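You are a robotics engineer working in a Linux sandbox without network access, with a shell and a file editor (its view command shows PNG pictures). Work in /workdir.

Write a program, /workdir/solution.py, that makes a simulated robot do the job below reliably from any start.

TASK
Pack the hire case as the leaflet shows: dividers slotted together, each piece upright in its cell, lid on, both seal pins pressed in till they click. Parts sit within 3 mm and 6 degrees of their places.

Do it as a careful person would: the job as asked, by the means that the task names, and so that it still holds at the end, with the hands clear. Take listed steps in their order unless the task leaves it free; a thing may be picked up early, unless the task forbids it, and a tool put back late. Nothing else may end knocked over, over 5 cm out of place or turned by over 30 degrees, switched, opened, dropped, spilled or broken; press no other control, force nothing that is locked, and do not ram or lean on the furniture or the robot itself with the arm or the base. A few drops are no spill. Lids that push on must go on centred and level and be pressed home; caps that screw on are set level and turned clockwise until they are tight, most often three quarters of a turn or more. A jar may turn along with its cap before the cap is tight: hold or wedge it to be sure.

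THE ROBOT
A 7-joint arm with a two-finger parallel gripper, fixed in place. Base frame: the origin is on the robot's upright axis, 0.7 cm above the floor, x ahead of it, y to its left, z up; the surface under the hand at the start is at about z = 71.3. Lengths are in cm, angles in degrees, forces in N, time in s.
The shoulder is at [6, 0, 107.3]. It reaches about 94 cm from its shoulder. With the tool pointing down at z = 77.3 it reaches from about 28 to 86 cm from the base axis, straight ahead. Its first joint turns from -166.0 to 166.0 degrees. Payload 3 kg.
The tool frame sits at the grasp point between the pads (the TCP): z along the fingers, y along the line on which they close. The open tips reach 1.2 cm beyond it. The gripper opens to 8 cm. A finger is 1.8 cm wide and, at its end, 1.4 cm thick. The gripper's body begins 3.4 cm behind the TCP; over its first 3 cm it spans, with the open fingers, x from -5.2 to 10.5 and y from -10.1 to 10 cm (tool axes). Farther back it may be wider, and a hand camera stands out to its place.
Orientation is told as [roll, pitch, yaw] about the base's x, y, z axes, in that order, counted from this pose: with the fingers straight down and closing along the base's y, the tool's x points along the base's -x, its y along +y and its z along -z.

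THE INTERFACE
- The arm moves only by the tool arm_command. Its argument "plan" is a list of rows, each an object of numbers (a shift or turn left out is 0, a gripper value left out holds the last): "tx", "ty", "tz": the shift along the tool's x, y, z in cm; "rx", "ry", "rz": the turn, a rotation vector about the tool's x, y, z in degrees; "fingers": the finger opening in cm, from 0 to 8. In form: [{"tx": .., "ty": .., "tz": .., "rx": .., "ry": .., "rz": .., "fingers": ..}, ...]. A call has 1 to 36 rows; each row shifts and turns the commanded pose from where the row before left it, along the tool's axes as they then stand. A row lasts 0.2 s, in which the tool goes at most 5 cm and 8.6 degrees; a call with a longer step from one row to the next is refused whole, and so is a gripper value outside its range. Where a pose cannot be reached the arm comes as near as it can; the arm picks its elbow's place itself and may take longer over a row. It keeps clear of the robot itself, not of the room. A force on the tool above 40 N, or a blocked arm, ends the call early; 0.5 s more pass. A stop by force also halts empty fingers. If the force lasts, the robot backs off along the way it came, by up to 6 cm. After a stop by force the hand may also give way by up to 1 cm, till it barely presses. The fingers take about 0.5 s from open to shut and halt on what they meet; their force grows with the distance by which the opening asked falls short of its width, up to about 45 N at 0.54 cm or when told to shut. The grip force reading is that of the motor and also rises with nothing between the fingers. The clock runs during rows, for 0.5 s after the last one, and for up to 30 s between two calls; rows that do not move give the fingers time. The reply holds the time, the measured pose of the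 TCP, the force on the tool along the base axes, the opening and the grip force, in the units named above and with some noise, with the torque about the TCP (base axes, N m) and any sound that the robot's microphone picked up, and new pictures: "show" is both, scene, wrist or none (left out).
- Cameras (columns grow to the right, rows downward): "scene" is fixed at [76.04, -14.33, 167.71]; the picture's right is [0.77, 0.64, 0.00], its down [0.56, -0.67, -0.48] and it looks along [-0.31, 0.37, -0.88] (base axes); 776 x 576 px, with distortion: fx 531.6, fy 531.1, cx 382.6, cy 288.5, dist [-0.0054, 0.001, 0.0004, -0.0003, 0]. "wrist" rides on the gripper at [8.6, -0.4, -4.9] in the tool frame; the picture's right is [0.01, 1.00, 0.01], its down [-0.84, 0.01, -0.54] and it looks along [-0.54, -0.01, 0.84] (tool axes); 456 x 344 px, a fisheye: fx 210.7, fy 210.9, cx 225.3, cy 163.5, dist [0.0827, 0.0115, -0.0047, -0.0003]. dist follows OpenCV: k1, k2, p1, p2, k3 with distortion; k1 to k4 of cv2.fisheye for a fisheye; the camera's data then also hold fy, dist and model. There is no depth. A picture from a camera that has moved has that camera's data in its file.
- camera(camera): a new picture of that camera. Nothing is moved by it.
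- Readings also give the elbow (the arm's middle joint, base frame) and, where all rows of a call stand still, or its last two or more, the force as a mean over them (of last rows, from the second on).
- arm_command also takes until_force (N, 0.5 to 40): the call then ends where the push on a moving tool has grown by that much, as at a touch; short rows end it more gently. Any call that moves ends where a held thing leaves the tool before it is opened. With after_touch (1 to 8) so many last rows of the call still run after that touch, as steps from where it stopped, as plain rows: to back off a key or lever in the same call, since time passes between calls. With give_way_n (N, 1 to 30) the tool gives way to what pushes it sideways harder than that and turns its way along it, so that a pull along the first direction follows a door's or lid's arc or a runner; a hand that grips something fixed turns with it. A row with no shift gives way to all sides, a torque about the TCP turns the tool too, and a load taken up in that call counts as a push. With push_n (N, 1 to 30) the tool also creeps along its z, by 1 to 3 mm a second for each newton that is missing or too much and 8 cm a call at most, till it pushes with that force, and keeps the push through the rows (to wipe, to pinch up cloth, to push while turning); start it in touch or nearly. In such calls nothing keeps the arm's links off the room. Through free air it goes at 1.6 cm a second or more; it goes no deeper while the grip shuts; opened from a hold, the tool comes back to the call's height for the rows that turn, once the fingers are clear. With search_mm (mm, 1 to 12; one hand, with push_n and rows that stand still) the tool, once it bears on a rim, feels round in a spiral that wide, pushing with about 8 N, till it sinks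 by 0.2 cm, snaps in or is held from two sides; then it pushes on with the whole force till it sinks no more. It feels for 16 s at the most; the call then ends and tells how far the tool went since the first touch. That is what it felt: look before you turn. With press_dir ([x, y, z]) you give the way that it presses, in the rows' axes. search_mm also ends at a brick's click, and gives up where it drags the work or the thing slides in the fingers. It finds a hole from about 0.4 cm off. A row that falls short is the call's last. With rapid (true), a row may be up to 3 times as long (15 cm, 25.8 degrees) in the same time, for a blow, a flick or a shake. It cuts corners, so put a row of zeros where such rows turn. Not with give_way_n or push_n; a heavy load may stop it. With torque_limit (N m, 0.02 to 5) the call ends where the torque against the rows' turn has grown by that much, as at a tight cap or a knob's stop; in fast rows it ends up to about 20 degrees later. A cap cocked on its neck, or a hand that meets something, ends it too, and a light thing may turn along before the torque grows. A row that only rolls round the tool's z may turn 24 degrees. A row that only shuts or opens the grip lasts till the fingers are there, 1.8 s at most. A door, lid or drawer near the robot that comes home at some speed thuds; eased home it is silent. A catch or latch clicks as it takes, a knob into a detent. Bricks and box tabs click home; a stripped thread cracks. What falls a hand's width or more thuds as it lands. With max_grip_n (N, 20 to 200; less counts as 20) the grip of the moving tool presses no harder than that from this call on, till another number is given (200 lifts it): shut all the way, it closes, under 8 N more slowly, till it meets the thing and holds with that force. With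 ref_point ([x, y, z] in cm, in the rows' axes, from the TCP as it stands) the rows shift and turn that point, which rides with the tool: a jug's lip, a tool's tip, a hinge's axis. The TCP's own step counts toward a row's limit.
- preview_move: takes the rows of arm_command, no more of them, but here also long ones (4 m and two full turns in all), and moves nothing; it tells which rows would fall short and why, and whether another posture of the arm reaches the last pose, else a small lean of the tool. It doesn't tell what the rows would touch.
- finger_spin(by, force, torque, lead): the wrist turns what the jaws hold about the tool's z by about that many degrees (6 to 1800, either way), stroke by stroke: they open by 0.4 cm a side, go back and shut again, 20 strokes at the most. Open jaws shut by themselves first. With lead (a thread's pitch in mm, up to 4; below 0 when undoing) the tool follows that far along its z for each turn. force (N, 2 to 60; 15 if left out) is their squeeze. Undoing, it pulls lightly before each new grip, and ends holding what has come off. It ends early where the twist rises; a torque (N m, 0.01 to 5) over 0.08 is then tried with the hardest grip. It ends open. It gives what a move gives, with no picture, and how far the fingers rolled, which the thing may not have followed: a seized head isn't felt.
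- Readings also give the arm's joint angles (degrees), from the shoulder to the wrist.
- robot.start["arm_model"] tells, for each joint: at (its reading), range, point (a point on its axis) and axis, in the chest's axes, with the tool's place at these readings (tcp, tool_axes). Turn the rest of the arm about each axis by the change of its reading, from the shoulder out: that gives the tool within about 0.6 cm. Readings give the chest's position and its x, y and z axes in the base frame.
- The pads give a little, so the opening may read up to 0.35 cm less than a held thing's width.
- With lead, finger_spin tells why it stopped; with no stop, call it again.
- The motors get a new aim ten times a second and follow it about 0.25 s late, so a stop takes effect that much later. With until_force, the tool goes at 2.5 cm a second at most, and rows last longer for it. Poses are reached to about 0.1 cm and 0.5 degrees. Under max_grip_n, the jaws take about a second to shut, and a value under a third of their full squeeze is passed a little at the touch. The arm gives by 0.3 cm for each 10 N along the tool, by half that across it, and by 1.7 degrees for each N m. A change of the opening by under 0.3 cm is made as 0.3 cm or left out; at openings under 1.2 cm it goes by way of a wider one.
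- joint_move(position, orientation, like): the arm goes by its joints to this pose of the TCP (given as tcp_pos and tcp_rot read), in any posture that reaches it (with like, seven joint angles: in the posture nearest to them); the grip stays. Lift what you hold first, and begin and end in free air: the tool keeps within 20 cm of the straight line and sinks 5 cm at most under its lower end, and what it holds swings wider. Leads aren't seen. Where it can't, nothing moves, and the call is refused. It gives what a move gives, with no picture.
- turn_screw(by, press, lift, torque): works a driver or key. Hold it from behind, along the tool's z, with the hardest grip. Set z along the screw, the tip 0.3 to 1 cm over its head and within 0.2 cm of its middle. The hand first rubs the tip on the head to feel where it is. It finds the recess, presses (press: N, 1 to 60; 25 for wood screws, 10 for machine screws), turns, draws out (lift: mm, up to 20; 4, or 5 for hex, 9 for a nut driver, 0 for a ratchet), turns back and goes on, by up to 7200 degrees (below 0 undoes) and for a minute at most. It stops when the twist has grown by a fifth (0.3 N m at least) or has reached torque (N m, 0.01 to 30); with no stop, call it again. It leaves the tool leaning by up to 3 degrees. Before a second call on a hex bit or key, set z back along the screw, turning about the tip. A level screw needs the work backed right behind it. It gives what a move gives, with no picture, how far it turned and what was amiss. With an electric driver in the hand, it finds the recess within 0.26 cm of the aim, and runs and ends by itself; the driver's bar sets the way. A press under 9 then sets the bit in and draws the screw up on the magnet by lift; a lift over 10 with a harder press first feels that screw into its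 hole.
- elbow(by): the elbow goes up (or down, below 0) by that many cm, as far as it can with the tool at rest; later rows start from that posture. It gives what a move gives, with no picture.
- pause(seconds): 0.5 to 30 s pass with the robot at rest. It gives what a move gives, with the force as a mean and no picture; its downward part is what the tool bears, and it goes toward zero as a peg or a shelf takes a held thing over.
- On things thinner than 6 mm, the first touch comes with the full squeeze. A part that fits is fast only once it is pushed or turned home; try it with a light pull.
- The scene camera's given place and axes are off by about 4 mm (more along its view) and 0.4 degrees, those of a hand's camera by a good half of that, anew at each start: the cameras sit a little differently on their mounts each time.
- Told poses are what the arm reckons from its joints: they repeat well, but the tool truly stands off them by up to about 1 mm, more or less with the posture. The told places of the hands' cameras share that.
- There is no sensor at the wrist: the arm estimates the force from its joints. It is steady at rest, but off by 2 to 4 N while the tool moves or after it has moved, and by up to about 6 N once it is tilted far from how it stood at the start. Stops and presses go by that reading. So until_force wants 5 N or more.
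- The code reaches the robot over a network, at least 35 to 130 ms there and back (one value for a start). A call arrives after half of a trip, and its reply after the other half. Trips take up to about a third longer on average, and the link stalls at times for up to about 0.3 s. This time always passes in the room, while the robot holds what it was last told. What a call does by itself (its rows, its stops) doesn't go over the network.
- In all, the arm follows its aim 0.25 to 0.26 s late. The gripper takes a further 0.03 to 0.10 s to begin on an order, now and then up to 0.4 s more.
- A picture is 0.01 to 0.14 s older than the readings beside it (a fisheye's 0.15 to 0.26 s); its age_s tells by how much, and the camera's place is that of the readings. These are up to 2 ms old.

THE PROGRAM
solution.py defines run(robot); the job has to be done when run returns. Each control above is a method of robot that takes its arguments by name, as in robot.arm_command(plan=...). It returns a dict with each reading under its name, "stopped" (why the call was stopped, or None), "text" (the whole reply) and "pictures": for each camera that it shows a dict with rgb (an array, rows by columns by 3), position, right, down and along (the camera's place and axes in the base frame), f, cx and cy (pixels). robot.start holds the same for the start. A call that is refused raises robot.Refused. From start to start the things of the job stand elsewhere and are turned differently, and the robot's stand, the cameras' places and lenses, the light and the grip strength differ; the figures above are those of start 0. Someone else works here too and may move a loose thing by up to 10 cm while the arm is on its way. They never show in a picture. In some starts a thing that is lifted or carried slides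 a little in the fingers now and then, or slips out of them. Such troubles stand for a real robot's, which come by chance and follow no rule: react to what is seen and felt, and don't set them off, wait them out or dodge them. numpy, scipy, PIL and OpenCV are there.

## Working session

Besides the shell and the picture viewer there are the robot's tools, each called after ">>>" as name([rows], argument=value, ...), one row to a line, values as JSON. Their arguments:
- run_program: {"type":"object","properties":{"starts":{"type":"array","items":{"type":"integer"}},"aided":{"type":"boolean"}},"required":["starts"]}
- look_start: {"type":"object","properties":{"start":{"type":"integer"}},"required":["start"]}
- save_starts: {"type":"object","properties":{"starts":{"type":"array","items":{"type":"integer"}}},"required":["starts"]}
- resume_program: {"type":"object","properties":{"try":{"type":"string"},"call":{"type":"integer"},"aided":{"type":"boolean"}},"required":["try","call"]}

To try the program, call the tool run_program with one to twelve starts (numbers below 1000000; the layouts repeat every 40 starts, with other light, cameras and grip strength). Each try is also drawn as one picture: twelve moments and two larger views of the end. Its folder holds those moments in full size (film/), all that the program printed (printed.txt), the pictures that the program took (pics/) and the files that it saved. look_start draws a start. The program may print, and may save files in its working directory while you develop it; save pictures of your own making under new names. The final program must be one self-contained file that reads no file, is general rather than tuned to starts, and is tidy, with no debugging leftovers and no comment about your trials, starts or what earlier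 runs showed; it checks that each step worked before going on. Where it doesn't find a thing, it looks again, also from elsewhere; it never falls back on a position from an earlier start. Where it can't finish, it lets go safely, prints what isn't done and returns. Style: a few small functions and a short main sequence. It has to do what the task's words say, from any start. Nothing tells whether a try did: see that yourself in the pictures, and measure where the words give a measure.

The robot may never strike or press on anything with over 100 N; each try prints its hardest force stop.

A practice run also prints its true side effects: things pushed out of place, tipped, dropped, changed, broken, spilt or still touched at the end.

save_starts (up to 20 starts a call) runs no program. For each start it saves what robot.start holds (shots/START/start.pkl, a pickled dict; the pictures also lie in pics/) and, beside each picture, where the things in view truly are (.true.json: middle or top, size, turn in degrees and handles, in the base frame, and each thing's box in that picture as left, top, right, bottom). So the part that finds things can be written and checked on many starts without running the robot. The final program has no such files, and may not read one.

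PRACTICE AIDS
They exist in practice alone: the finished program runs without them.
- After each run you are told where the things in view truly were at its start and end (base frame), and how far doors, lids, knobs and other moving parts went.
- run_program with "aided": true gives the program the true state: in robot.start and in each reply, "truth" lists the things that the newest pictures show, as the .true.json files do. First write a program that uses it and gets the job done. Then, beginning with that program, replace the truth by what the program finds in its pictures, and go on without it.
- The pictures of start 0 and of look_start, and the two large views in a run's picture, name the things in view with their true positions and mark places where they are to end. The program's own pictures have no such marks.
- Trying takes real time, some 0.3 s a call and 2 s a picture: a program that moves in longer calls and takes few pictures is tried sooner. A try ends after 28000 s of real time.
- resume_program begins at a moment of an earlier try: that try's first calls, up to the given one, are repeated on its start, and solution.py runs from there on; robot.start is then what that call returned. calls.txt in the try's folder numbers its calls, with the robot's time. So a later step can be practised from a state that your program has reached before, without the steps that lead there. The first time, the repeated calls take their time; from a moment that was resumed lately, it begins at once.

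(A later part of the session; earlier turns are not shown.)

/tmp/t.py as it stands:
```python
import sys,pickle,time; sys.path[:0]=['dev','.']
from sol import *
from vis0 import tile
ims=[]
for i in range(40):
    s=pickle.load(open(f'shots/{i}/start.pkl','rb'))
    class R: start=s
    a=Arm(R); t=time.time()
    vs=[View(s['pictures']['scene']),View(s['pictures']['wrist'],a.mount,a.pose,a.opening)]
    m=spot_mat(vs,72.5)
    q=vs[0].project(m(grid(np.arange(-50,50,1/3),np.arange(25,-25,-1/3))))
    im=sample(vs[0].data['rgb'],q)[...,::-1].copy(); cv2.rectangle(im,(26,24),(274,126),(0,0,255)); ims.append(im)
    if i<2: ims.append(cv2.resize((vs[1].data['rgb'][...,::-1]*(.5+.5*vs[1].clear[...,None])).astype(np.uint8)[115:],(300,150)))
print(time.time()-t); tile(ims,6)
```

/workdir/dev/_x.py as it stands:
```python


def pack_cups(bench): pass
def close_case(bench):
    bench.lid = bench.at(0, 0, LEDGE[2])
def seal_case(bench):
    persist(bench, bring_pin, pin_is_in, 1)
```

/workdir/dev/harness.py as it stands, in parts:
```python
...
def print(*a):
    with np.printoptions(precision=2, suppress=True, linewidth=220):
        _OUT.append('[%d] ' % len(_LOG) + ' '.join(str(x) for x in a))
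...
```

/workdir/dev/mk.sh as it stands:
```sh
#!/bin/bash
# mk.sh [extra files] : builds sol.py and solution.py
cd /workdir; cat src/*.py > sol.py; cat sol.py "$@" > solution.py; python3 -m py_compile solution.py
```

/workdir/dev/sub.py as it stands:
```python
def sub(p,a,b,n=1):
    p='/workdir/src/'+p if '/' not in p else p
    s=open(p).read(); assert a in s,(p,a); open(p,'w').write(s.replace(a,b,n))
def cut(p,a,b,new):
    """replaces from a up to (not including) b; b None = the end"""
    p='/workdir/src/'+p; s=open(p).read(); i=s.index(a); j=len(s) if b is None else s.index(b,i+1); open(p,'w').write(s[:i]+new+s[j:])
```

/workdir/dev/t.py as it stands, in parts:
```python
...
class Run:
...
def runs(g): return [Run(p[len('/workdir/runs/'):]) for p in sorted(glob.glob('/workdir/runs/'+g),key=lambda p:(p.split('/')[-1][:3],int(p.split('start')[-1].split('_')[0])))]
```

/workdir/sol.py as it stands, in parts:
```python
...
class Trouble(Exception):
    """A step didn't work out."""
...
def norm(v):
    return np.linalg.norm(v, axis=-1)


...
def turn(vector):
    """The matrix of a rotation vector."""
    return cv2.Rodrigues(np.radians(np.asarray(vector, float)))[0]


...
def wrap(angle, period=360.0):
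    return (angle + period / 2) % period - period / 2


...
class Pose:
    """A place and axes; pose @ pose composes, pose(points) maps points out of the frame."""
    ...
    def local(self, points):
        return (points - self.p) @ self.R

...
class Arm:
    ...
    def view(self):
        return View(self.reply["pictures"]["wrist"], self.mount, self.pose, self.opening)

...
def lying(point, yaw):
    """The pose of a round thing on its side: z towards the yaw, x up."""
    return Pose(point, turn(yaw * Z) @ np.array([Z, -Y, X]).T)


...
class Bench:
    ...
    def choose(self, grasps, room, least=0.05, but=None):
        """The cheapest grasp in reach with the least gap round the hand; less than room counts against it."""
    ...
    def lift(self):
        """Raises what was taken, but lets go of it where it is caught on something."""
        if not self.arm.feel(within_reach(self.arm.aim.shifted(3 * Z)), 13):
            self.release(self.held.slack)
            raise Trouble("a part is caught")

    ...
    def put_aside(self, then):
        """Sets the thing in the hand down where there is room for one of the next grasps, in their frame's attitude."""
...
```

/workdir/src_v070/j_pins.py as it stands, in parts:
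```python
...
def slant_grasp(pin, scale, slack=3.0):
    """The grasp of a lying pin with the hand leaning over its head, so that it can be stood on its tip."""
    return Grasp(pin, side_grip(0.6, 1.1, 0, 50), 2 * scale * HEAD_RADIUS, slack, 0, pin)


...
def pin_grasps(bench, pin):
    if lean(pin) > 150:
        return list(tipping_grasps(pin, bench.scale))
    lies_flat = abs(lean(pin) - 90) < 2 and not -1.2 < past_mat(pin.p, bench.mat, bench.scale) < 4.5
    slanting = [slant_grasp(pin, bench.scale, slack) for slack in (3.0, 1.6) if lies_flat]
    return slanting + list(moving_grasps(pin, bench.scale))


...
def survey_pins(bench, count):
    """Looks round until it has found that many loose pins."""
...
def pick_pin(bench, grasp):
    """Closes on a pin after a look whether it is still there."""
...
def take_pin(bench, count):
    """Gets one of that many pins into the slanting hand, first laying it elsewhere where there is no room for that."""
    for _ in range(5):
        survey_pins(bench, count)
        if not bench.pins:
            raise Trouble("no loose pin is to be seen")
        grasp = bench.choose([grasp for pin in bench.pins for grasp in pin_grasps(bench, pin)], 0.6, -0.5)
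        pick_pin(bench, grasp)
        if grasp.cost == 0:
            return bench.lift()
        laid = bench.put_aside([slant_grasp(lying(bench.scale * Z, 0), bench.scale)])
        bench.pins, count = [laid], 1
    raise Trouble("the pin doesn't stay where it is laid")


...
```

```bash
cd /workdir; cat > /tmp/q8.py <<'E'
exec(open('/workdir/dev/td.py').read())
allE={}; S=[]
for r in runs('070*')+runs('067*')+runs('066*')+runs('062*')+runs('051*'):
    if not hasattr(r,'scale'): continue
    TT=[l[2]['truth'] for l in r.L if len(l[2].get('truth') or [])>=16]; T=TT[-1]
    if 'sealed' not in open(r.path+'/out.txt').read(): continue
    D=[t for t in T if 'divider' in t['name']]; c=np.mean([t['centre'] for t in D],0)
    s=sum(t['size'][0] for t in D)/(2*23.4+3*17.4)
    C=[t for t in T if t not in D]
    yaw=np.mean([wrap(t['yaw']-r.case.yaw,90) for t in D]); F=Pose(c,turn((r.case.yaw+yaw)*Z))
    P=np.array([F.local(np.array(t['centre']))[:2] for t in C]); K=np.round(P/(3*s))*3; E=P-K*s
    # remove rounding error of yaw (+-0.5 deg)
    a=np.clip(np.sum(K[:,0]*E[:,1]-K[:,1]*E[:,0])/np.sum(K*K),-.008,.008); E2=E-a*np.c_[-K[:,1],K[:,0]]
    S.append((r.scale/s,np.sum(P*K)/np.sum(K*K)/s,norm(E).max(),norm(E2).max(),*E.mean(0)))
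    if norm(E2).max()>0.2: print(r.path[14:],np.round(S[-1],3),K[norm(E2).argmax()])
    for k,e in zip(K,E2): allE.setdefault(tuple(k+0),[]).append(e)
S=np.array(S); print(len(S),'mean',S.mean(0).round(3),'sd',S.std(0).round(3))
for k,v in sorted(allE.items()): print(tuple(map(int,k)),len(v),np.mean(v,0).round(2),np.std(v,0).round(2),round(norm(np.array(v)).max(),2),end=' | ')
E
python3 /tmp/q8.py
```

```text
070_start183 [ 0.998  1.001  0.216  0.201 -0.066 -0.032] [-3. -6.]
070_start186 [ 1.     0.996  0.222  0.214 -0.033  0.048] [-3.  0.]
070_start189 [0.995 1.003 0.225 0.223 0.1   0.011] [ 9. -0.]
067_start182 [ 0.996  0.997  0.199  0.202  0.07  -0.068] [-3.  6.]
066_start173 [ 0.997  0.998  0.208  0.213 -0.012 -0.066] [ 9. -6.]
066_start175 [0.998 1.    0.214 0.226 0.093 0.036] [3. 6.]
062_start154 [0.999 0.997 0.283 0.225 0.012 0.036] [9. 0.]
051_start127 [ 1.     1.002  0.211  0.212  0.077 -0.034] [-3. -6.]
051_start129 [ 0.997  1.006  0.241  0.223  0.103 -0.017] [-3.  6.]
52 mean [ 0.997  0.999  0.184  0.169  0.021 -0.016] sd [0.001 0.003 0.032 0.03  0.039 0.028]
(-9, -6) 40 [ 0.04 -0.02] [0.06 0.06] 0.17 | (-9, 0) 52 [ 0.04 -0.03] [0.07 0.06] 0.19 | (-9, 6) 37 [ 0.04 -0.02] [0.07 0.07] 0.19 | (-3, -6) 52 [ 0.02 -0.01] [0.07 0.06] 0.21 | (-3, 0) 52 [0.01 0.  ] [0.06 0.07] 0.21 | (-3, 6) 52 [ 0.02 -0.03] [0.07 0.07] 0.22 | (3, -6) 52 [ 0.02 -0.03] [0.08 0.07] 0.2 | (3, 0) 52 [-0.01 -0.  ] [0.06 0.06] 0.18 | (3, 6) 52 [ 0.04 -0.01] [0.07 0.07] 0.23 | (9, -6) 38 [ 0.02 -0.03] [0.07 0.07] 0.21 | (9, 0) 52 [-0.01 -0.02] [0.08 0.07] 0.23 | (9, 6) 41 [0.02 0.01] [0.07 0.05] 0.18 | 
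```

```bash
cd /workdir; cat > /tmp/e4.py <<'E'
exec(open('/workdir/dev/sub.py').read())
cut('j_pins.py','    for _ in range(5):\n        survey_pins(bench, count)','    raise Trouble("the pin doesn\'t stay',
'''    laid = None
    for _ in range(5):
        survey_pins(bench, count)
        pins = [pin for pin in bench.pins if laid and norm(pin.p - laid.p) < 3] or bench.pins
        if not pins:
            raise Trouble("no loose pin is to be seen")
        grasp = bench.choose([grasp for pin in pins for grasp in pin_grasps(bench, pin)], 0.6, -0.5)
        pick_pin(bench, grasp)
        if grasp.cost == 0:
            return bench.lift()
        laid = bench.put_aside([slant_grasp(lying(bench.scale * Z, 0), bench.scale)])
        bench.pins.insert(0, laid)
''')
E
python3 /tmp/e4.py; python3 dev/res.py 070_start189 5 12; printf '\ndef pack_dividers(bench): pass\ndef pack_cups(bench): pass\ndef close_case(bench): bench.lid = bench.at(0, 0, LEDGE[2])\n' > dev/_x.py; dev/mk.sh dev/_res.py dev/_pic.py dev/_x.py dev/harness.py; cat > /tmp/q9.py <<'E'
exec(open('/workdir/dev/td.py').read())
r=Run('070_start189')
ids=[i for i in r.idx if 568<i<593]; print(ids)
im=[r.view(i).data['rgb'] for i in ids][:8]; im+=[im[0]*0]*(8-len(im))
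cv2.imwrite('/tmp/a.png',np.vstack([np.hstack(im[:4]),np.hstack(im[4:])])[:,:,::-1])
E
rm -f /tmp/a.png; python3 /tmp/q9.py
```

```text
[571, 572, 573, 575, 589, 590, 591]
```

View /tmp/a.png

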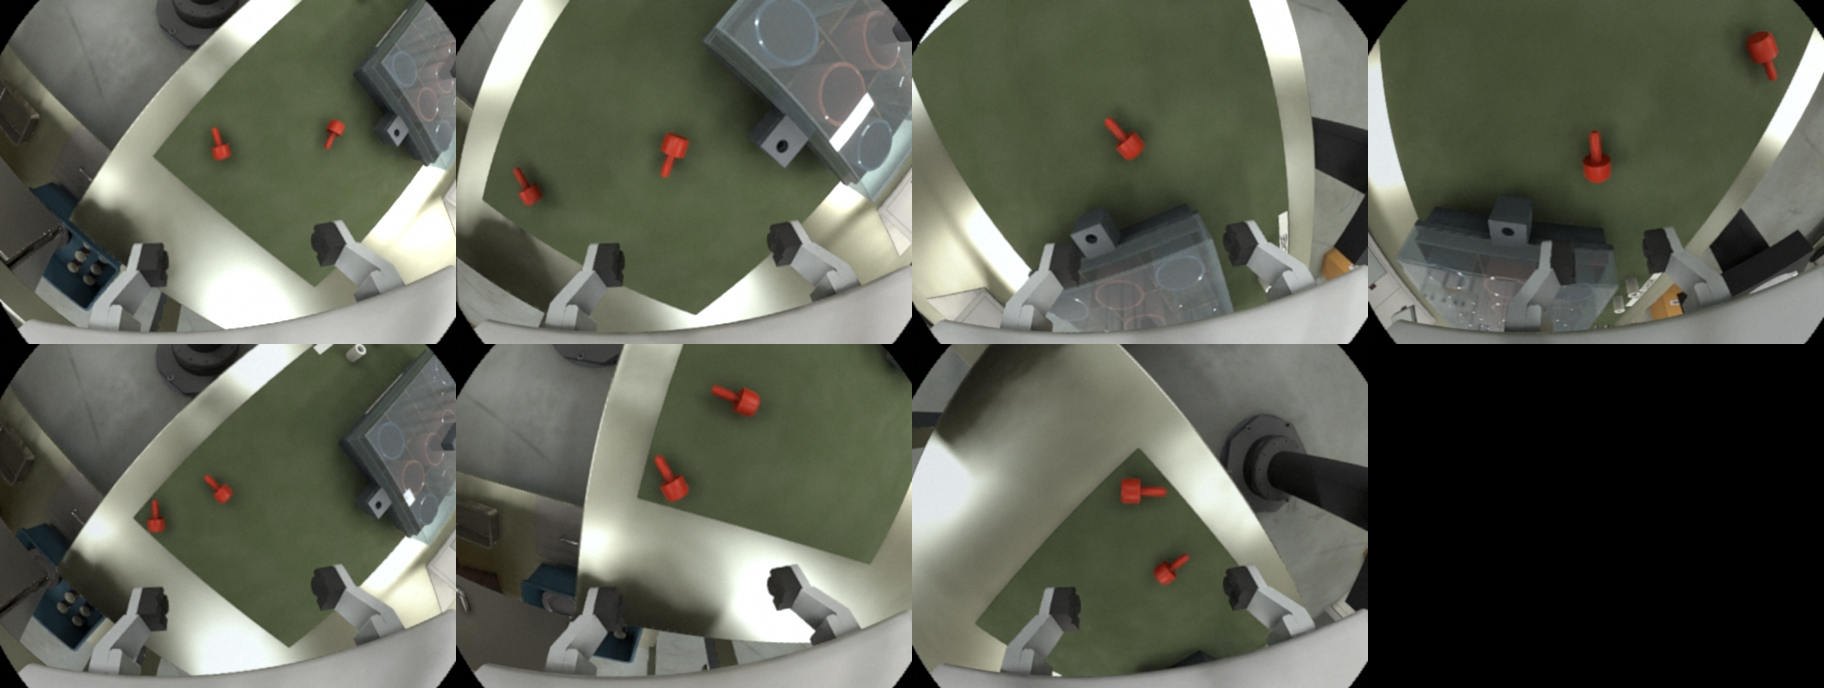

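>>> resume_program(try="070_start189", call=548, aided=true)

```text
start 189: the program ran to its end; ended at 1586 s after 91 calls; force stops 0; side effects: none; picture: runs/071_start189/film.png
truly, at the start (base frame, cm): long divider middle [25.7, 48.7, 74.3], turned 131.0 degrees; long divider middle [27.7, 50.4, 74.3], turned 131.0 degrees; short divider middle [19.7, 41.8, 74.3], turned 127.0 degrees; short divider middle [21.8, 45.3, 74.3], turned 131.0 degrees; short divider middle [21.6, 48.5, 74.3], turned 132.0 degrees; shot glass middle [73.4, 17.5, 75.4], turned 145.0 degrees; shot glass middle [74.9, -4.5, 75.1], turned -33.0 degrees; shot glass middle [43.8, 11.7, 75.2], turned 18.0 degrees; shot glass middle [82.8, 23.1, 75.1], turned 63.0 degrees; votive glass middle [55.2, 1.3, 75.3], turned 129.0 degrees; votive glass middle [72.6, 33.9, 75.0], turned 32.0 degrees; votive glass middle [68.1, -10.7, 74.7], turned -44.0 degrees; votive glass middle [53.1, 10.5, 75.3], turned 72.0 degrees; sauce pot middle [59.7, -7.3, 74.9], turned 166.0 degrees; sauce pot middle [73.4, 1.3, 75.2], turned 65.0 degrees; sauce pot middle [83.1, 3.7, 75.0], turned -115.0 degrees
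truly, at the end (base frame, cm): long divider middle [57.2, 35.4, 74.7], turned 132.0 degrees; long divider middle [52.7, 31.4, 74.7], turned 132.0 degrees; short divider middle [55.0, 33.4, 74.7], turned 42.0 degrees; short divider middle [50.9, 37.9, 74.7], turned 42.0 degrees; short divider middle [59.0, 29.0, 74.7], turned 42.0 degrees; shot glass middle [57.5, 39.7, 75.7], turned 172.0 degrees; shot glass middle [61.4, 35.1, 75.7], turned -25.0 degrees; shot glass middle [48.5, 31.6, 75.7], turned 47.0 degrees; shot glass middle [52.6, 27.0, 75.7], turned 107.0 degrees; votive glass middle [49.0, 40.1, 75.6], turned 171.0 degrees; votive glass middle [61.1, 26.5, 75.6], turned 46.0 degrees; votive glass middle [52.9, 35.6, 75.6], turned -77.0 degrees; votive glass middle [57.0, 31.2, 75.6], turned 109.0 degrees; sauce pot middle [65.6, 30.7, 75.6], turned -137.0 degrees; sauce pot middle [53.5, 44.1, 75.6], turned 109.0 degrees; sauce pot middle [56.6, 22.6, 75.6], turned -26.0 degrees
cpu 11 calls 92 pics 28
```

```bash
cd /workdir; cut -c1-130 runs/071_start189/out.txt; dev/mk.sh; python3 dev/final.py; cp dev/final_solution.py solution.py; rm -rf src_v072; cp -r src src_v072; wc solution.py; grep -n "#D\|_tb\|_pk\|open(\|truth\|pickle" solution.py; grep -n "print(" solution.py; awk 'length>120' solution.py | wc -l; python3 -c "import solution"
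```

```text
[1] case mat [-2.82 -4.34  0.  ]
[3]   lid at [ 0.41  0.21 -0.1 ] 1.06 0.83
[7] pin [20.89 -6.27  1.  ] -163 90 0.97
[9] pin [ 19.46 -10.68   1.  ] 52 90 0.96
[11]   grasp [ 0.5  -0.22 -0.24] [12. 55. 74. 67.  0. -0.] 4.0 1.6 4.0 relook [ 0.   -0.03 -0.02] 1.0
[16]   aside [ 32.38 -16.44   1.  ] [-2. 58. 74. 87. -0.  0.]
[21]   down [-0.    0.01 -0.03] [-0.07 -0.1   0.03] 3.86
[27] pin [20.91 -6.24  1.  ] -163 90 1.0
[29] pin [ 32.35 -16.39   1.  ] 58 90 0.98
[31]   grasp [0.6 0.  1.1] [ -1.  60.  74.  12. -10.  49.] 2.1 3.0 0 relook [ 0.   -0.07 -0.04] 0.94
[40]   down [ 0.17 -0.07  0.04] [-0.08  0.1  -0.13] 1.97
[43]   seen [ 0.2  -0.06  1.26] 0.98
[47]   pressed [-0.01 -0.02 -0.05] snap
[50]   lid at [-0.01  0.01 -0.11] 0.08 0.71
[53] pin [20.88 -6.23  1.  ] -163 90 0.98
[55]   grasp [0.5 0.  0.6] [ 14.  60.  74. 135.   0.  -0.] 2.1 1.6 2.0 relook [ 0.   -0.08  0.03] 1.0
[60]   aside [ 32.38 -16.44   1.  ] [-1. 59. 74. 42. -0.  0.]
[65]   down [ 0.23 -0.01  0.05] [0.23 0.1  0.  ] 1.97
[71] pin [ 32.41 -16.35   1.  ] 89 90 0.98
[73]   grasp [0.6 0.  1.1] [ -1.  60.  74.  42. -33.  37.] 2.1 3.0 0 relook [ 0.   -0.07 -0.03] 0.98
[82]   down [-0.04 -0.08  0.03] [-0.15  0.    0.03] 1.97
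[85]   seen [ 0.   -0.1   1.15] 0.96
[89]   pressed [ 0.06  0.01 -0.03] snap
[90] The case is packed and sealed.
cpu 11 calls 92 pics 28
unused var differs {'zoom'}
unused var feature {'shown'}
2487 lines; over 120: 0 prints: 2
  2487  15131 116855 solution.py
2483:        print("The case is packed and sealed.")
2485:        print(f"Stopped because {trouble}. Not done: {', '.join(steps)}.")
0
```

```bash
cd /workdir; grep -n -i -E '(#|""").*(trial|\bstarts?\b|\bruns?\b|earlier|debug|todo|practice|layout)' solution.py; python3 - <<'E'
import ast,re
src=open('/workdir/solution.py').read(); t=ast.parse(src)
names=[n.name for n in ast.walk(t) if isinstance(n,(ast.FunctionDef,ast.ClassDef))]
names+=[x.id for n in t.body if isinstance(n,ast.Assign) for g in n.targets for x in ast.walk(g) if isinstance(x,ast.Name)]
print('unused:',[n for n in names if len(re.findall(r'\b'+n+r'\b',src))<2])
E
```

```text
350:        """Runs through the poses. Returns False where a touch, as asked for, ended that early."""
457:    """The contrast of a narrow face whose middle runs along the edge."""
511:    """From 1 where the picture has edges with these normals to -1 where its edges run across them."""
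926:    """The view, changed to show new clear glass like a pot: blue where it is paler than one taken there earlier."""
unused: ['__call__', '__matmul__']
```

>>> run_program(starts=[195,196,197,198,199,200,201,202,203,204,205,206])

```text
start 195: the program ran to its end; ended at 1425 s after 555 calls; force stops 0; side effects: none; picture: runs/072_start195/film.png
truly, at the start (base frame, cm): long divider middle [18.9, 46.0, 74.1], turned -52.0 degrees; long divider middle [21.0, 47.6, 74.1], turned 128.0 degrees; short divider middle [11.2, 41.8, 74.1], turned 123.0 degrees; short divider middle [15.3, 40.3, 74.1], turned 120.0 degrees; short divider middle [16.8, 44.3, 74.1], turned 128.0 degrees; shot glass middle [59.1, -16.4, 74.9], turned -168.0 degrees; shot glass middle [33.0, 10.6, 75.0], turned -164.0 degrees; shot glass middle [45.2, 8.6, 75.2], turned 34.0 degrees; shot glass middle [69.0, 1.4, 75.2], turned 33.0 degrees; votive glass middle [78.8, 8.0, 75.1], turned 77.0 degrees; votive glass middle [59.9, 7.4, 75.1], turned 170.0 degrees; votive glass middle [70.8, 13.4, 75.1], turned -115.0 degrees; votive glass middle [59.6, 37.3, 74.8], turned -162.0 degrees; sauce pot middle [84.0, 2.8, 74.7], turned -97.0 degrees; sauce pot middle [49.7, -1.4, 75.0], turned -34.0 degrees; sauce pot middle [64.5, -9.6, 75.0], turned -119.0 degrees
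truly, at the end (base frame, cm): long divider middle [50.3, 30.6, 74.5], turned -51.0 degrees; long divider middle [45.5, 26.8, 74.5], turned 129.0 degrees; short divider middle [51.8, 23.9, 74.5], turned 39.0 degrees; short divider middle [44.0, 33.6, 74.5], turned 39.0 degrees; short divider middle [47.9, 28.7, 74.5], turned 39.0 degrees; shot glass middle [41.1, 27.2, 75.6], turned -39.0 degrees; shot glass middle [45.0, 22.4, 75.6], turned -110.0 degrees; shot glass middle [54.7, 30.2, 75.6], turned 60.0 degrees; shot glass middle [50.7, 34.9, 75.6], turned 72.0 degrees; votive glass middle [53.7, 21.6, 75.5], turned 71.0 degrees; votive glass middle [49.9, 26.3, 75.5], turned -166.0 degrees; votive glass middle [42.1, 35.9, 75.5], turned -91.0 degrees; votive glass middle [46.0, 31.0, 75.5], turned -153.0 degrees; sauce pot middle [48.9, 17.6, 75.4], turned 6.0 degrees; sauce pot middle [46.9, 39.8, 75.4], turned 6.0 degrees; sauce pot middle [37.3, 31.9, 75.4], turned -65.0 degrees
The case is packed and sealed.

start 196: the program ran to its end; ended at 1463 s after 577 calls; force stops 0; side effects: none; picture: runs/072_start196/film.png
truly, at the start (base frame, cm): long divider middle [25.4, 57.3, 74.5], turned 135.0 degrees; long divider middle [27.3, 59.1, 74.5], turned 136.0 degrees; short divider middle [17.8, 53.0, 74.5], turned 139.0 degrees; short divider middle [23.1, 51.4, 74.5], turned 133.0 degrees; short divider middle [23.6, 55.5, 74.5], turned 136.0 degrees; shot glass middle [56.8, 23.5, 75.6], turned -83.0 degrees; shot glass middle [82.1, 11.6, 75.0], turned -21.0 degrees; shot glass middle [72.1, 2.4, 75.0], turned 47.0 degrees; shot glass middle [78.1, 27.9, 75.6], turned -40.0 degrees; votive glass middle [74.4, 15.3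, 75.5], turned -136.0 degrees; votive glass middle [75.7, 35.5, 75.5], turned -100.0 degrees; votive glass middle [46.7, 24.0, 75.5], turned 2.0 degrees; votive glass middle [88.0, 17.6, 74.9], turned -128.0 degrees; sauce pot middle [70.4, 10.2, 75.4], turned -140.0 degrees; sauce pot middle [70.3, 29.4, 75.4], turned 113.0 degrees; sauce pot middle [70.9, 22.3, 75.4], turned -103.0 degrees
truly, at the end (base frame, cm): long divider middle [57.3, 46.6, 74.9], turned 135.0 degrees; long divider middle [53.1, 42.3, 74.9], turned 135.0 degrees; short divider middle [51.0, 48.7, 74.9], turned 45.0 degrees; short divider middle [59.4, 40.3, 74.9], turned 45.0 degrees; short divider middle [55.2, 44.5, 74.9], turned 45.0 degrees; shot glass middle [61.5, 46.5, 75.9], turned -67.0 degrees; shot glass middle [48.9, 42.2, 75.9], turned 10.0 degrees; shot glass middle [57.3, 50.7, 75.9], turned 93.0 degrees; shot glass middle [53.2, 38.0, 75.9], turned 6.0 degrees; votive glass middle [57.4, 42.4, 75.8], turned -105.0 degrees; votive glass middle [53.2, 46.5, 75.8], turned -84.0 degrees; votive glass middle [48.9, 50.8, 75.8], turned 23.0 degrees; votive glass middle [61.6, 38.1, 75.8], turned -68.0 degrees; sauce pot middle [57.4, 33.9, 75.7], turned -111.0 degrees; sauce pot middle [65.7, 42.3, 75.7], turned 129.0 degrees; sauce pot middle [53.0, 55.0, 75.7], turned -71.0 degrees
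The case is packed and sealed.

start 197: the program ran to its end; ended at 1389 s after 554 calls; force stops 0; side effects: none; picture: runs/072_start197/film.png
truly, at the start (base frame, cm): long divider middle [24.6, 52.3, 73.9], turned -45.0 degrees; long divider middle [26.4, 54.1, 73.9], turned 135.0 degrees; short divider middle [17.0, 47.9, 73.9], turned 132.0 degrees; short divider middle [21.1, 48.8, 73.9], turned 135.0 degrees; short divider middle [22.9, 50.6, 73.9], turned 134.0 degrees; shot glass middle [41.9, 19.8, 74.6], turned -120.0 degrees; shot glass middle [65.5, 6.6, 74.9], turned -162.0 degrees; shot glass middle [80.1, 6.5, 74.3], turned 10.0 degrees; shot glass middle [82.0, 30.1, 74.6], turned -99.0 degrees; votive glass middle [67.3, 24.9, 74.8], turned 0.0 degrees; votive glass middle [57.0, 3.5, 74.2], turned -152.0 degrees; votive glass middle [70.3, 17.0, 74.8], turned 154.0 degrees; votive glass middle [90.6, 21.6, 74.2], turned -134.0 degrees; sauce pot middle [53.7, 13.7, 74.7], turned -119.0 degrees; sauce pot middle [71.1, -2.3, 74.2], turned 49.0 degrees; sauce pot middle [76.4, 13.2, 74.7], turned 166.0 degrees
truly, at the end (base frame, cm): long divider middle [51.1, 37.4, 74.2], turned -45.0 degrees; long divider middle [55.2, 41.4, 74.2], turned 135.0 degrees; short divider middle [53.2, 39.4, 74.2], turned 45.0 degrees; short divider middle [49.1, 43.5, 74.2], turned 45.0 degrees; short divider middle [57.2, 35.3, 74.2], turned 45.0 degrees; shot glass middle [47.1, 37.2, 75.3], turned -106.0 degrees; shot glass middle [55.2, 45.4, 75.3], turned -116.0 degrees; shot glass middle [59.3, 41.3, 75.3], turned 24.0 degrees; shot glass middle [51.1, 33.2, 75.3], turned -158.0 degrees; votive glass middle [51.1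, 41.5, 75.2], turned 15.0 degrees; votive glass middle [47.1, 45.5, 75.2], turned -108.0 degrees; votive glass middle [55.2, 37.3, 75.2], turned -131.0 degrees; votive glass middle [59.2, 33.2, 75.2], turned 90.0 degrees; sauce pot middle [63.3, 37.3, 75.1], turned -90.0 degrees; sauce pot middle [43.0, 41.3, 75.1], turned 94.0 degrees; sauce pot middle [55.1, 29.1, 75.1], turned -162.0 degrees
The case is packed and sealed.

start 198: the program ran to its end; ended at 1501 s after 584 calls; force stops 0; side effects: none; picture: runs/072_start198/film.png
truly, at the start (base frame, cm): long divider middle [16.9, 54.3, 73.6], turned 136.0 degrees; long divider middle [18.6, 56.2, 73.6], turned 136.0 degrees; short divider middle [11.6, 48.8, 73.6], turned 136.0 degrees; short divider middle [13.4, 50.7, 73.6], turned 136.0 degrees; short divider middle [15.1, 52.5, 73.6], turned 136.0 degrees; shot glass middle [78.2, 23.6, 74.7], turned -32.0 degrees; shot glass middle [66.1, 19.1, 74.7], turned -141.0 degrees; shot glass middle [41.6, 15.1, 74.4], turned 160.0 degrees; shot glass middle [64.1, 44.7, 74.1], turned 94.0 degrees; votive glass middle [54.3, 9.4, 74.6], turned 33.0 degrees; votive glass middle [68.9, 5.3, 74.0], turned 50.0 degrees; votive glass middle [73.7, 10.1, 74.0], turned 143.0 degrees; votive glass middle [70.5, 25.5, 74.6], turned 2.0 degrees; sauce pot middle [61.4, -2.0, 73.9], turned -150.0 degrees; sauce pot middle [54.3, 23.1, 74.5], turned -82.0 degrees; sauce pot middle [83.8, 26.2, 73.9], turned 5.0 degrees
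truly, at the end (base frame, cm): long divider middle [48.1, 44.0, 74.0], turned 136.0 degrees; long divider middle [44.1, 39.8, 74.0], turned 136.0 degrees; short divider middle [46.1, 41.9, 74.0], turned 46.0 degrees; short divider middle [41.9, 45.9, 74.0], turned 46.0 degrees; short divider middle [50.2, 37.9, 74.0], turned 46.0 degrees; shot glass middle [52.1, 44.0, 75.0], turned -1.0 degrees; shot glass middle [48.1, 48.0, 75.0], turned -112.0 degrees; shot glass middle [44.0, 35.5, 75.0], turned 83.0 degrees; shot glass middle [40.0, 39.8, 75.0], turned 95.0 degrees; votive glass middle [39.9, 48.1, 74.9], turned 67.0 degrees; votive glass middle [44.0, 43.9, 74.9], turned 96.0 degrees; votive glass middle [48.1, 39.8, 74.9], turned 174.0 degrees; votive glass middle [52.3, 35.7, 74.9], turned 48.0 degrees; sauce pot middle [43.9, 52.1, 74.8], turned -104.0 degrees; sauce pot middle [56.3, 39.9, 74.8], turned -67.0 degrees; sauce pot middle [48.3, 31.5, 74.8], turned 35.0 degrees
The case is packed and sealed.

start 199: the program ran to its end; ended at 1330 s after 542 calls; force stops 0; side effects: none; picture: runs/072_start199/film.png
truly, at the start (base frame, cm): long divider middle [5.5, 55.8, 73.8], turned 141.0 degrees; long divider middle [7.1, 57.8, 73.8], turned 141.0 degrees; short divider middle [0.6, 49.8, 73.8], turned 141.0 degrees; short divider middle [2.2, 51.8, 73.8], turned 141.0 degrees; short divider middle [3.9, 53.8, 73.8], turned 141.0 degrees; shot glass middle [67.3, 6.2, 74.3], turned 66.0 degrees; shot glass middle [31.6, 21.4, 74.7], turned 118.0 degrees; shot glass middle [70.9, 36.9, 74.6], turned -40.0 degrees; shot glass middle [77.2, 31.4, 74.6], turned 154.0 degrees; votive glass middle [69.2, 19.6, 74.2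], turned 19.0 degrees; votive glass middle [30.2, 34.2, 74.8], turned 126.0 degrees; votive glass middle [50.2, 14.8, 74.8], turned 77.0 degrees; votive glass middle [60.7, 44.1, 74.6], turned 4.0 degrees; sauce pot middle [59.8, 25.0, 74.7], turned -22.0 degrees; sauce pot middle [38.5, 15.5, 74.4], turned -125.0 degrees; sauce pot middle [61.9, 30.6, 74.7], turned 114.0 degrees
truly, at the end (base frame, cm): long divider middle [38.2, 48.5, 74.2], turned 142.0 degrees; long divider middle [34.5, 43.8, 74.2], turned 142.0 degrees; short divider middle [36.3, 46.1, 74.2], turned 52.0 degrees; short divider middle [31.7, 49.8, 74.2], turned 52.0 degrees; short divider middle [41.0, 42.4, 74.2], turned 52.0 degrees; shot glass middle [34.9, 39.6, 75.3], turned -62.0 degrees; shot glass middle [30.3, 43.3, 75.3], turned 139.0 degrees; shot glass middle [37.8, 52.6, 75.3], turned -17.0 degrees; shot glass middle [42.4, 48.9, 75.3], turned 169.0 degrees; votive glass middle [29.4, 51.7, 75.2], turned 55.0 degrees; votive glass middle [43.4, 40.6, 75.2], turned 148.0 degrees; votive glass middle [34.1, 48.1, 75.2], turned 114.0 degrees; votive glass middle [38.8, 44.3, 75.2], turned 12.0 degrees; sauce pot middle [25.7, 47.0, 75.1], turned 0.0 degrees; sauce pot middle [39.7, 35.7, 75.1], turned -104.0 degrees; sauce pot middle [47.0, 45.3, 75.1], turned 135.0 degrees
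The case is packed and sealed.

start 200: the program ran to its end; ended at 1623 s after 626 calls; force stops 0; side effects: none; picture: runs/072_start200/film.png
truly, at the start (base frame, cm): long divider middle [15.4, 44.8, 73.8], turned 135.0 degrees; long divider middle [17.2, 46.6, 73.8], turned 135.0 degrees; short divider middle [10.0, 39.5, 73.8], turned 135.0 degrees; short divider middle [12.3, 39.4, 73.8], turned 135.0 degrees; short divider middle [13.6, 43.1, 73.8], turned 135.0 degrees; shot glass middle [24.2, 20.6, 74.5], turned -178.0 degrees; shot glass middle [32.1, 12.3, 74.5], turned 31.0 degrees; shot glass middle [72.3, 13.3, 74.8], turned 153.0 degrees; shot glass middle [62.0, 34.0, 74.5], turned 35.0 degrees; votive glass middle [58.7, -12.7, 74.1], turned -154.0 degrees; votive glass middle [76.4, 5.2, 74.1], turned -153.0 degrees; votive glass middle [65.1, 25.0, 74.7], turned -31.0 degrees; votive glass middle [47.6, 8.6, 74.7], turned 37.0 degrees; sauce pot middle [51.0, -1.2, 74.6], turned 104.0 degrees; sauce pot middle [62.7, -6.5, 74.3], turned 108.0 degrees; sauce pot middle [59.1, 12.3, 74.6], turned 93.0 degrees
truly, at the end (base frame, cm): long divider middle [42.1, 29.7, 74.1], turned 135.0 degrees; long divider middle [46.2, 33.8, 74.1], turned 135.0 degrees; short divider middle [48.2, 27.6, 74.1], turned 45.0 degrees; short divider middle [40.1, 35.8, 74.1], turned 44.0 degrees; short divider middle [44.1, 31.7, 74.1], turned 45.0 degrees; shot glass middle [42.0, 25.6, 75.2], turned -161.0 degrees; shot glass middle [37.8, 29.8, 75.2], turned 64.0 degrees; shot glass middle [50.2, 33.8, 75.2], turned -177.0 degrees; shot glass middle [46.2, 37.9, 75.2], turned 49.0 degrees; votive glass middle [38.0,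 37.9, 75.1], turned -95.0 degrees; votive glass middle [50.2, 25.6, 75.1], turned -123.0 degrees; votive glass middle [46.1, 29.7, 75.1], turned -17.0 degrees; votive glass middle [42.0, 33.7, 75.1], turned 67.0 degrees; sauce pot middle [42.2, 42.0, 75.0], turned 148.0 degrees; sauce pot middle [33.9, 33.8, 75.0], turned 154.0 degrees; sauce pot middle [54.3, 29.7, 75.0], turned 122.0 degrees
The case is packed and sealed.

start 201: the program ran to its end; ended at 1545 s after 593 calls; force stops 0; side effects: none; picture: runs/072_start201/film.png
truly, at the start (base frame, cm): long divider middle [16.4, 62.9, 75.3], turned 143.0 degrees; long divider middle [16.9, 66.2, 75.3], turned 139.0 degrees; short divider middle [11.0, 57.9, 75.3], turned 139.0 degrees; short divider middle [12.0, 60.5, 75.3], turned 139.0 degrees; short divider middle [13.6, 62.4, 75.3], turned 139.0 degrees; shot glass middle [63.7, 35.3, 76.3], turned -47.0 degrees; shot glass middle [65.4, 12.6, 75.8], turned -161.0 degrees; shot glass middle [76.7, 45.3, 75.8], turned 125.0 degrees; shot glass middle [57.8, 32.7, 76.3], turned 163.0 degrees; votive glass middle [52.4, 18.4, 76.0], turned 61.0 degrees; votive glass middle [46.0, 23.1, 75.9], turned -38.0 degrees; votive glass middle [84.5, 35.8, 75.7], turned 131.0 degrees; votive glass middle [64.1, 51.6, 76.2], turned -140.0 degrees; sauce pot middle [37.2, 34.4, 76.1], turned 40.0 degrees; sauce pot middle [70.8, 18.5, 75.6], turned -76.0 degrees; sauce pot middle [79.3, 29.9, 75.6], turned 146.0 degrees
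truly, at the end (base frame, cm): long divider middle [42.8, 51.5, 75.6], turned 140.0 degrees; long divider middle [46.6, 55.9, 75.6], turned 140.0 degrees; short divider middle [44.7, 53.7, 75.6], turned 50.0 degrees; short divider middle [40.3, 57.4, 75.6], turned 49.0 degrees; short divider middle [49.1, 49.9, 75.6], turned 50.0 degrees; shot glass middle [38.7, 51.1, 76.7], turned -57.0 degrees; shot glass middle [46.3, 59.9, 76.7], turned -126.0 degrees; shot glass middle [43.1, 47.3, 76.7], turned 160.0 degrees; shot glass middle [50.6, 56.2, 76.7], turned -162.0 degrees; votive glass middle [42.4, 55.5, 76.6], turned 96.0 degrees; votive glass middle [38.1, 59.3, 76.6], turned -33.0 degrees; votive glass middle [51.3, 48.0, 76.6], turned 46.0 degrees; votive glass middle [46.8, 51.8, 76.6], turned -165.0 degrees; sauce pot middle [55.0, 52.5, 76.5], turned 44.0 degrees; sauce pot middle [47.7, 43.6, 76.5], turned -57.0 degrees; sauce pot middle [34.3, 54.9, 76.5], turned -180.0 degrees
The case is packed and sealed.

start 202: the program ran to its end; ended at 1588 s after 664 calls; force stops 0; side effects: none; picture: runs/072_start202/film.png
truly, at the start (base frame, cm): long divider middle [17.8, 44.6, 74.3], turned 130.0 degrees; long divider middle [19.8, 46.3, 74.3], turned 130.0 degrees; short divider middle [13.6, 38.6, 74.3], turned 133.0 degrees; short divider middle [13.9, 41.3, 74.3], turned 130.0 degrees; short divider middle [15.8, 43.0, 74.3], turned 130.0 degrees; shot glass middle [44.8, 7.0, 75.3], turned -14.0 degrees; shot glass middle [59.5, 35.4, 75.0], turned -49.0 degrees; shot glass middle [67.1, 26.5, 75.0], turned -80.0 degrees; shot glass middle [69.3, 2.4, 75.3], turned 77.0 degrees; votive glass middle [45.6,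 -5.7, 75.0], turned -16.0 degrees; votive glass middle [61.6, 16.2, 75.2], turned -75.0 degrees; votive glass middle [37.6, 7.3, 75.2], turned -137.0 degrees; votive glass middle [76.3, -2.7, 74.7], turned 136.0 degrees; sauce pot middle [58.1, -16.2, 74.6], turned 156.0 degrees; sauce pot middle [61.0, 0.0, 75.1], turned 82.0 degrees; sauce pot middle [80.1, 10.8, 74.9], turned -31.0 degrees
truly, at the end (base frame, cm): long divider middle [48.8, 30.0, 74.7], turned 131.0 degrees; long divider middle [44.3, 26.1, 74.7], turned 131.0 degrees; short divider middle [50.5, 23.6, 74.7], turned 41.0 degrees; short divider middle [42.7, 32.6, 74.7], turned 41.0 degrees; short divider middle [46.6, 28.1, 74.7], turned 41.0 degrees; shot glass middle [53.1, 29.6, 75.7], turned 13.0 degrees; shot glass middle [44.0, 21.8, 75.7], turned -24.0 degrees; shot glass middle [40.1, 26.3, 75.7], turned -58.0 degrees; shot glass middle [49.1, 34.0, 75.7], turned 115.0 degrees; votive glass middle [44.6, 30.2, 75.6], turned 36.0 degrees; votive glass middle [40.7, 34.8, 75.6], turned -50.0 degrees; votive glass middle [48.5, 25.7, 75.6], turned -96.0 degrees; votive glass middle [52.3, 21.2, 75.6], turned -122.0 degrees; sauce pot middle [45.3, 38.6, 75.5], turned -148.0 degrees; sauce pot middle [36.4, 30.7, 75.5], turned 153.0 degrees; sauce pot middle [56.9, 25.1, 75.5], turned -6.0 degrees
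The case is packed and sealed.

start 203: the program ran to its end; ended at 1269 s after 506 calls; force stops 0; side effects: none; picture: runs/072_start203/film.png
truly, at the start (base frame, cm): long divider middle [9.3, 52.1, 74.0], turned 136.0 degrees; long divider middle [11.2, 54.0, 74.0], turned 136.0 degrees; short divider middle [3.7, 46.3, 74.0], turned 136.0 degrees; short divider middle [5.5, 48.2, 74.0], turned 136.0 degrees; short divider middle [7.4, 50.1, 74.0], turned 136.0 degrees; shot glass middle [43.4, 14.4, 75.1], turned -24.0 degrees; shot glass middle [54.1, 23.2, 75.1], turned 179.0 degrees; shot glass middle [55.6, -0.3, 75.1], turned 34.0 degrees; shot glass middle [53.9, 13.0, 75.1], turned -144.0 degrees; votive glass middle [60.9, 22.1, 75.0], turned 119.0 degrees; votive glass middle [51.0, -0.5, 75.0], turned -123.0 degrees; votive glass middle [59.0, 36.7, 75.0], turned 39.0 degrees; votive glass middle [60.0, 29.0, 75.0], turned -19.0 degrees; sauce pot middle [50.1, 5.5, 74.9], turned -20.0 degrees; sauce pot middle [66.6, 4.5, 74.7], turned 42.0 degrees; sauce pot middle [31.9, 21.1, 74.9], turned 5.0 degrees
truly, at the end (base frame, cm): long divider middle [42.5, 40.8, 74.4], turned 136.0 degrees; long divider middle [38.2, 36.3, 74.4], turned 136.0 degrees; short divider middle [40.4, 38.5, 74.4], turned 46.0 degrees; short divider middle [35.9, 42.8, 74.4], turned 46.0 degrees; short divider middle [44.8, 34.3, 74.4], turned 46.0 degrees; shot glass middle [46.9, 40.9, 75.5], turned 11.0 degrees; shot glass middle [33.8, 36.2, 75.5], turned 176.0 degrees; shot glass middle [38.2, 31.8, 75.5], turned 111.0 degrees; shot glass middle [42.4, 45.2, 75.5], turned -112.0 degrees; votive glass middle [42.6, 36.4, 75.4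], turned -180.0 degrees; votive glass middle [47.1, 32.1, 75.4], turned -2.0 degrees; votive glass middle [38.2, 40.7, 75.4], turned 86.0 degrees; votive glass middle [33.7, 45.0, 75.4], turned -3.0 degrees; sauce pot middle [29.4, 40.5, 75.3], turned 23.0 degrees; sauce pot middle [42.8, 27.6, 75.3], turned 178.0 degrees; sauce pot middle [51.4, 36.5, 75.3], turned 6.0 degrees
The case is packed and sealed.

start 204: the program ran to its end; ended at 1655 s after 658 calls; force stops 0; side effects: none; picture: runs/072_start204/film.png
truly, at the start (base frame, cm): long divider middle [16.2, 61.5, 74.4], turned 137.0 degrees; long divider middle [18.7, 63.7, 74.4], turned 136.0 degrees; short divider middle [11.7, 56.4, 74.4], turned 136.0 degrees; short divider middle [13.5, 58.2, 74.4], turned 136.0 degrees; short divider middle [15.4, 58.9, 74.4], turned 136.0 degrees; shot glass middle [57.9, 13.0, 75.4], turned 19.0 degrees; shot glass middle [62.8, 6.5, 74.9], turned 54.0 degrees; shot glass middle [68.1, 31.7, 75.4], turned -29.0 degrees; shot glass middle [54.9, 61.0, 74.9], turned 2.0 degrees; votive glass middle [45.6, 23.6, 75.3], turned 108.0 degrees; votive glass middle [58.4, 26.9, 75.3], turned 11.0 degrees; votive glass middle [80.1, 36.8, 75.1], turned -59.0 degrees; votive glass middle [77.3, 21.0, 74.8], turned -164.0 degrees; sauce pot middle [51.6, 18.7, 75.3], turned 84.0 degrees; sauce pot middle [43.1, 32.4, 75.3], turned -112.0 degrees; sauce pot middle [63.8, 38.1, 75.3], turned -45.0 degrees
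truly, at the end (base frame, cm): long divider middle [48.4, 51.7, 74.8], turned 136.0 degrees; long divider middle [44.4, 47.5, 74.8], turned 136.0 degrees; short divider middle [46.4, 49.6, 74.8], turned 47.0 degrees; short divider middle [42.2, 53.6, 74.8], turned 47.0 degrees; short divider middle [50.6, 45.6, 74.8], turned 46.0 degrees; shot glass middle [40.2, 47.4, 75.8], turned 33.0 degrees; shot glass middle [44.5, 43.5, 75.8], turned 104.0 degrees; shot glass middle [48.2, 55.9, 75.8], turned -12.0 degrees; shot glass middle [52.5, 52.0, 75.8], turned 3.0 degrees; votive glass middle [44.3, 51.7, 75.7], turned -161.0 degrees; votive glass middle [48.5, 47.6, 75.7], turned 24.0 degrees; votive glass middle [52.6, 43.6, 75.7], turned -117.0 degrees; votive glass middle [40.0, 55.7, 75.7], turned -133.0 degrees; sauce pot middle [48.6, 39.4, 75.6], turned 114.0 degrees; sauce pot middle [35.9, 51.4, 75.6], turned -111.0 degrees; sauce pot middle [56.7, 47.7, 75.6], turned -24.0 degrees
The case is packed and sealed.

start 205: the program ran to its end; ended at 1331 s after 540 calls; force stops 0; side effects: none; picture: runs/072_start205/film.png
truly, at the start (base frame, cm): long divider middle [17.5, 59.8, 74.5], turned 136.0 degrees; long divider middle [19.3, 61.7, 74.5], turned 136.0 degrees; short divider middle [13.8, 52.0, 74.5], turned 130.0 degrees; short divider middle [13.8, 56.0, 74.5], turned -50.0 degrees; short divider middle [14.9, 59.2, 74.5], turned 133.0 degrees; shot glass middle [63.1, 34.7, 75.6], turned -172.0 degrees; shot glass middle [41.4, 25.1, 75.6], turned 41.0 degrees; shot glass middle [69.4, 42.7, 75.6], turned -135.0 degrees; shot glass middle [77.9, 17.8, 75.0], turned 139.0 degrees; votive glass middle [28.9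, 36.2, 75.5], turned 45.0 degrees; votive glass middle [65.9, 24.5, 75.5], turned -29.0 degrees; votive glass middle [74.3, 36.5, 75.5], turned 157.0 degrees; votive glass middle [84.1, 28.1, 75.5], turned -85.0 degrees; sauce pot middle [66.0, 9.1, 75.4], turned 144.0 degrees; sauce pot middle [68.7, 17.6, 75.4], turned -39.0 degrees; sauce pot middle [74.3, 23.1, 75.4], turned 67.0 degrees
truly, at the end (base frame, cm): long divider middle [49.7, 49.0, 74.9], turned 136.0 degrees; long divider middle [45.5, 44.7, 74.9], turned 136.0 degrees; short divider middle [43.3, 51.1, 74.9], turned 46.0 degrees; short divider middle [52.0, 42.7, 74.9], turned -134.0 degrees; short divider middle [47.6, 46.9, 74.9], turned 46.0 degrees; shot glass middle [49.6, 53.3, 75.9], turned -156.0 degrees; shot glass middle [41.2, 44.6, 75.9], turned 57.0 degrees; shot glass middle [53.9, 49.2, 75.9], turned -119.0 degrees; shot glass middle [45.5, 40.4, 75.9], turned 141.0 degrees; votive glass middle [45.5, 48.9, 75.8], turned 31.0 degrees; votive glass middle [49.8, 44.8, 75.8], turned 2.0 degrees; votive glass middle [41.1, 53.1, 75.8], turned 173.0 degrees; votive glass middle [54.1, 40.6, 75.8], turned -54.0 degrees; sauce pot middle [49.9, 36.3, 75.8], turned 171.0 degrees; sauce pot middle [45.2, 57.4, 75.8], turned -8.0 degrees; sauce pot middle [36.9, 48.8, 75.8], turned 98.0 degrees
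The case is packed and sealed.

start 206: the program ran to its end; ended at 1466 s after 559 calls; force stops 1, the hardest at 62 N; side effects: none; picture: runs/072_start206/film.png
truly, at the start (base frame, cm): long divider middle [7.5, 49.3, 74.0], turned 138.0 degrees; long divider middle [9.3, 51.3, 74.0], turned 138.0 degrees; short divider middle [0.7, 43.0, 74.0], turned 137.0 degrees; short divider middle [3.9, 45.3, 74.0], turned 138.0 degrees; short divider middle [5.7, 47.3, 74.0], turned 138.0 degrees; shot glass middle [41.4, 4.0, 74.8], turned -110.0 degrees; shot glass middle [55.4, 5.9, 75.1], turned -141.0 degrees; shot glass middle [70.3, 21.8, 75.1], turned 105.0 degrees; shot glass middle [58.5, 30.4, 75.1], turned 174.0 degrees; votive glass middle [59.6, -3.6, 74.7], turned 58.0 degrees; votive glass middle [29.3, 19.8, 75.0], turned 11.0 degrees; votive glass middle [68.7, 10.3, 75.0], turned -4.0 degrees; votive glass middle [36.9, 13.7, 75.0], turned 72.0 degrees; sauce pot middle [70.1, 28.9, 74.6], turned -170.0 degrees; sauce pot middle [48.2, -1.7, 74.7], turned 64.0 degrees; sauce pot middle [54.9, 21.9, 74.9], turned -122.0 degrees
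truly, at the end (base frame, cm): long divider middle [41.0, 39.7, 74.4], turned 138.0 degrees; long divider middle [36.9, 35.1, 74.4], turned 138.0 degrees; short divider middle [38.9, 37.4, 74.4], turned 48.0 degrees; short divider middle [34.3, 41.5, 74.4], turned 48.0 degrees; short divider middle [43.5, 33.2, 74.4], turned 48.0 degrees; shot glass middle [37.1, 30.7, 75.5], turned -63.0 degrees; shot glass middle [32.5, 34.9, 75.5], turned -93.0 degrees; shot glass middle [45.4, 39.8, 75.5], turned 138.0 degrees; shot glass middle [40.8, 44.0, 75.5], turned -167.0 degrees; votive glass middle [41.2, 35.2, 75.4], turned -179.0 degrees; votive glass middle [45.8, 31.3, 75.4], turned 14.0 degrees; votive glass middle [36.6, 39.5, 75.4], turned 59.0 degrees; votive glass middle [32.1, 43.6, 75.4], turned 90.0 degrees; sauce pot middle [50.0, 35.7, 75.3], turned -153.0 degrees; sauce pot middle [41.7, 26.4, 75.3], turned 114.0 degrees; sauce pot middle [28.0, 39.0, 75.3], turned -105.0 degrees
The case is packed and sealed.
```

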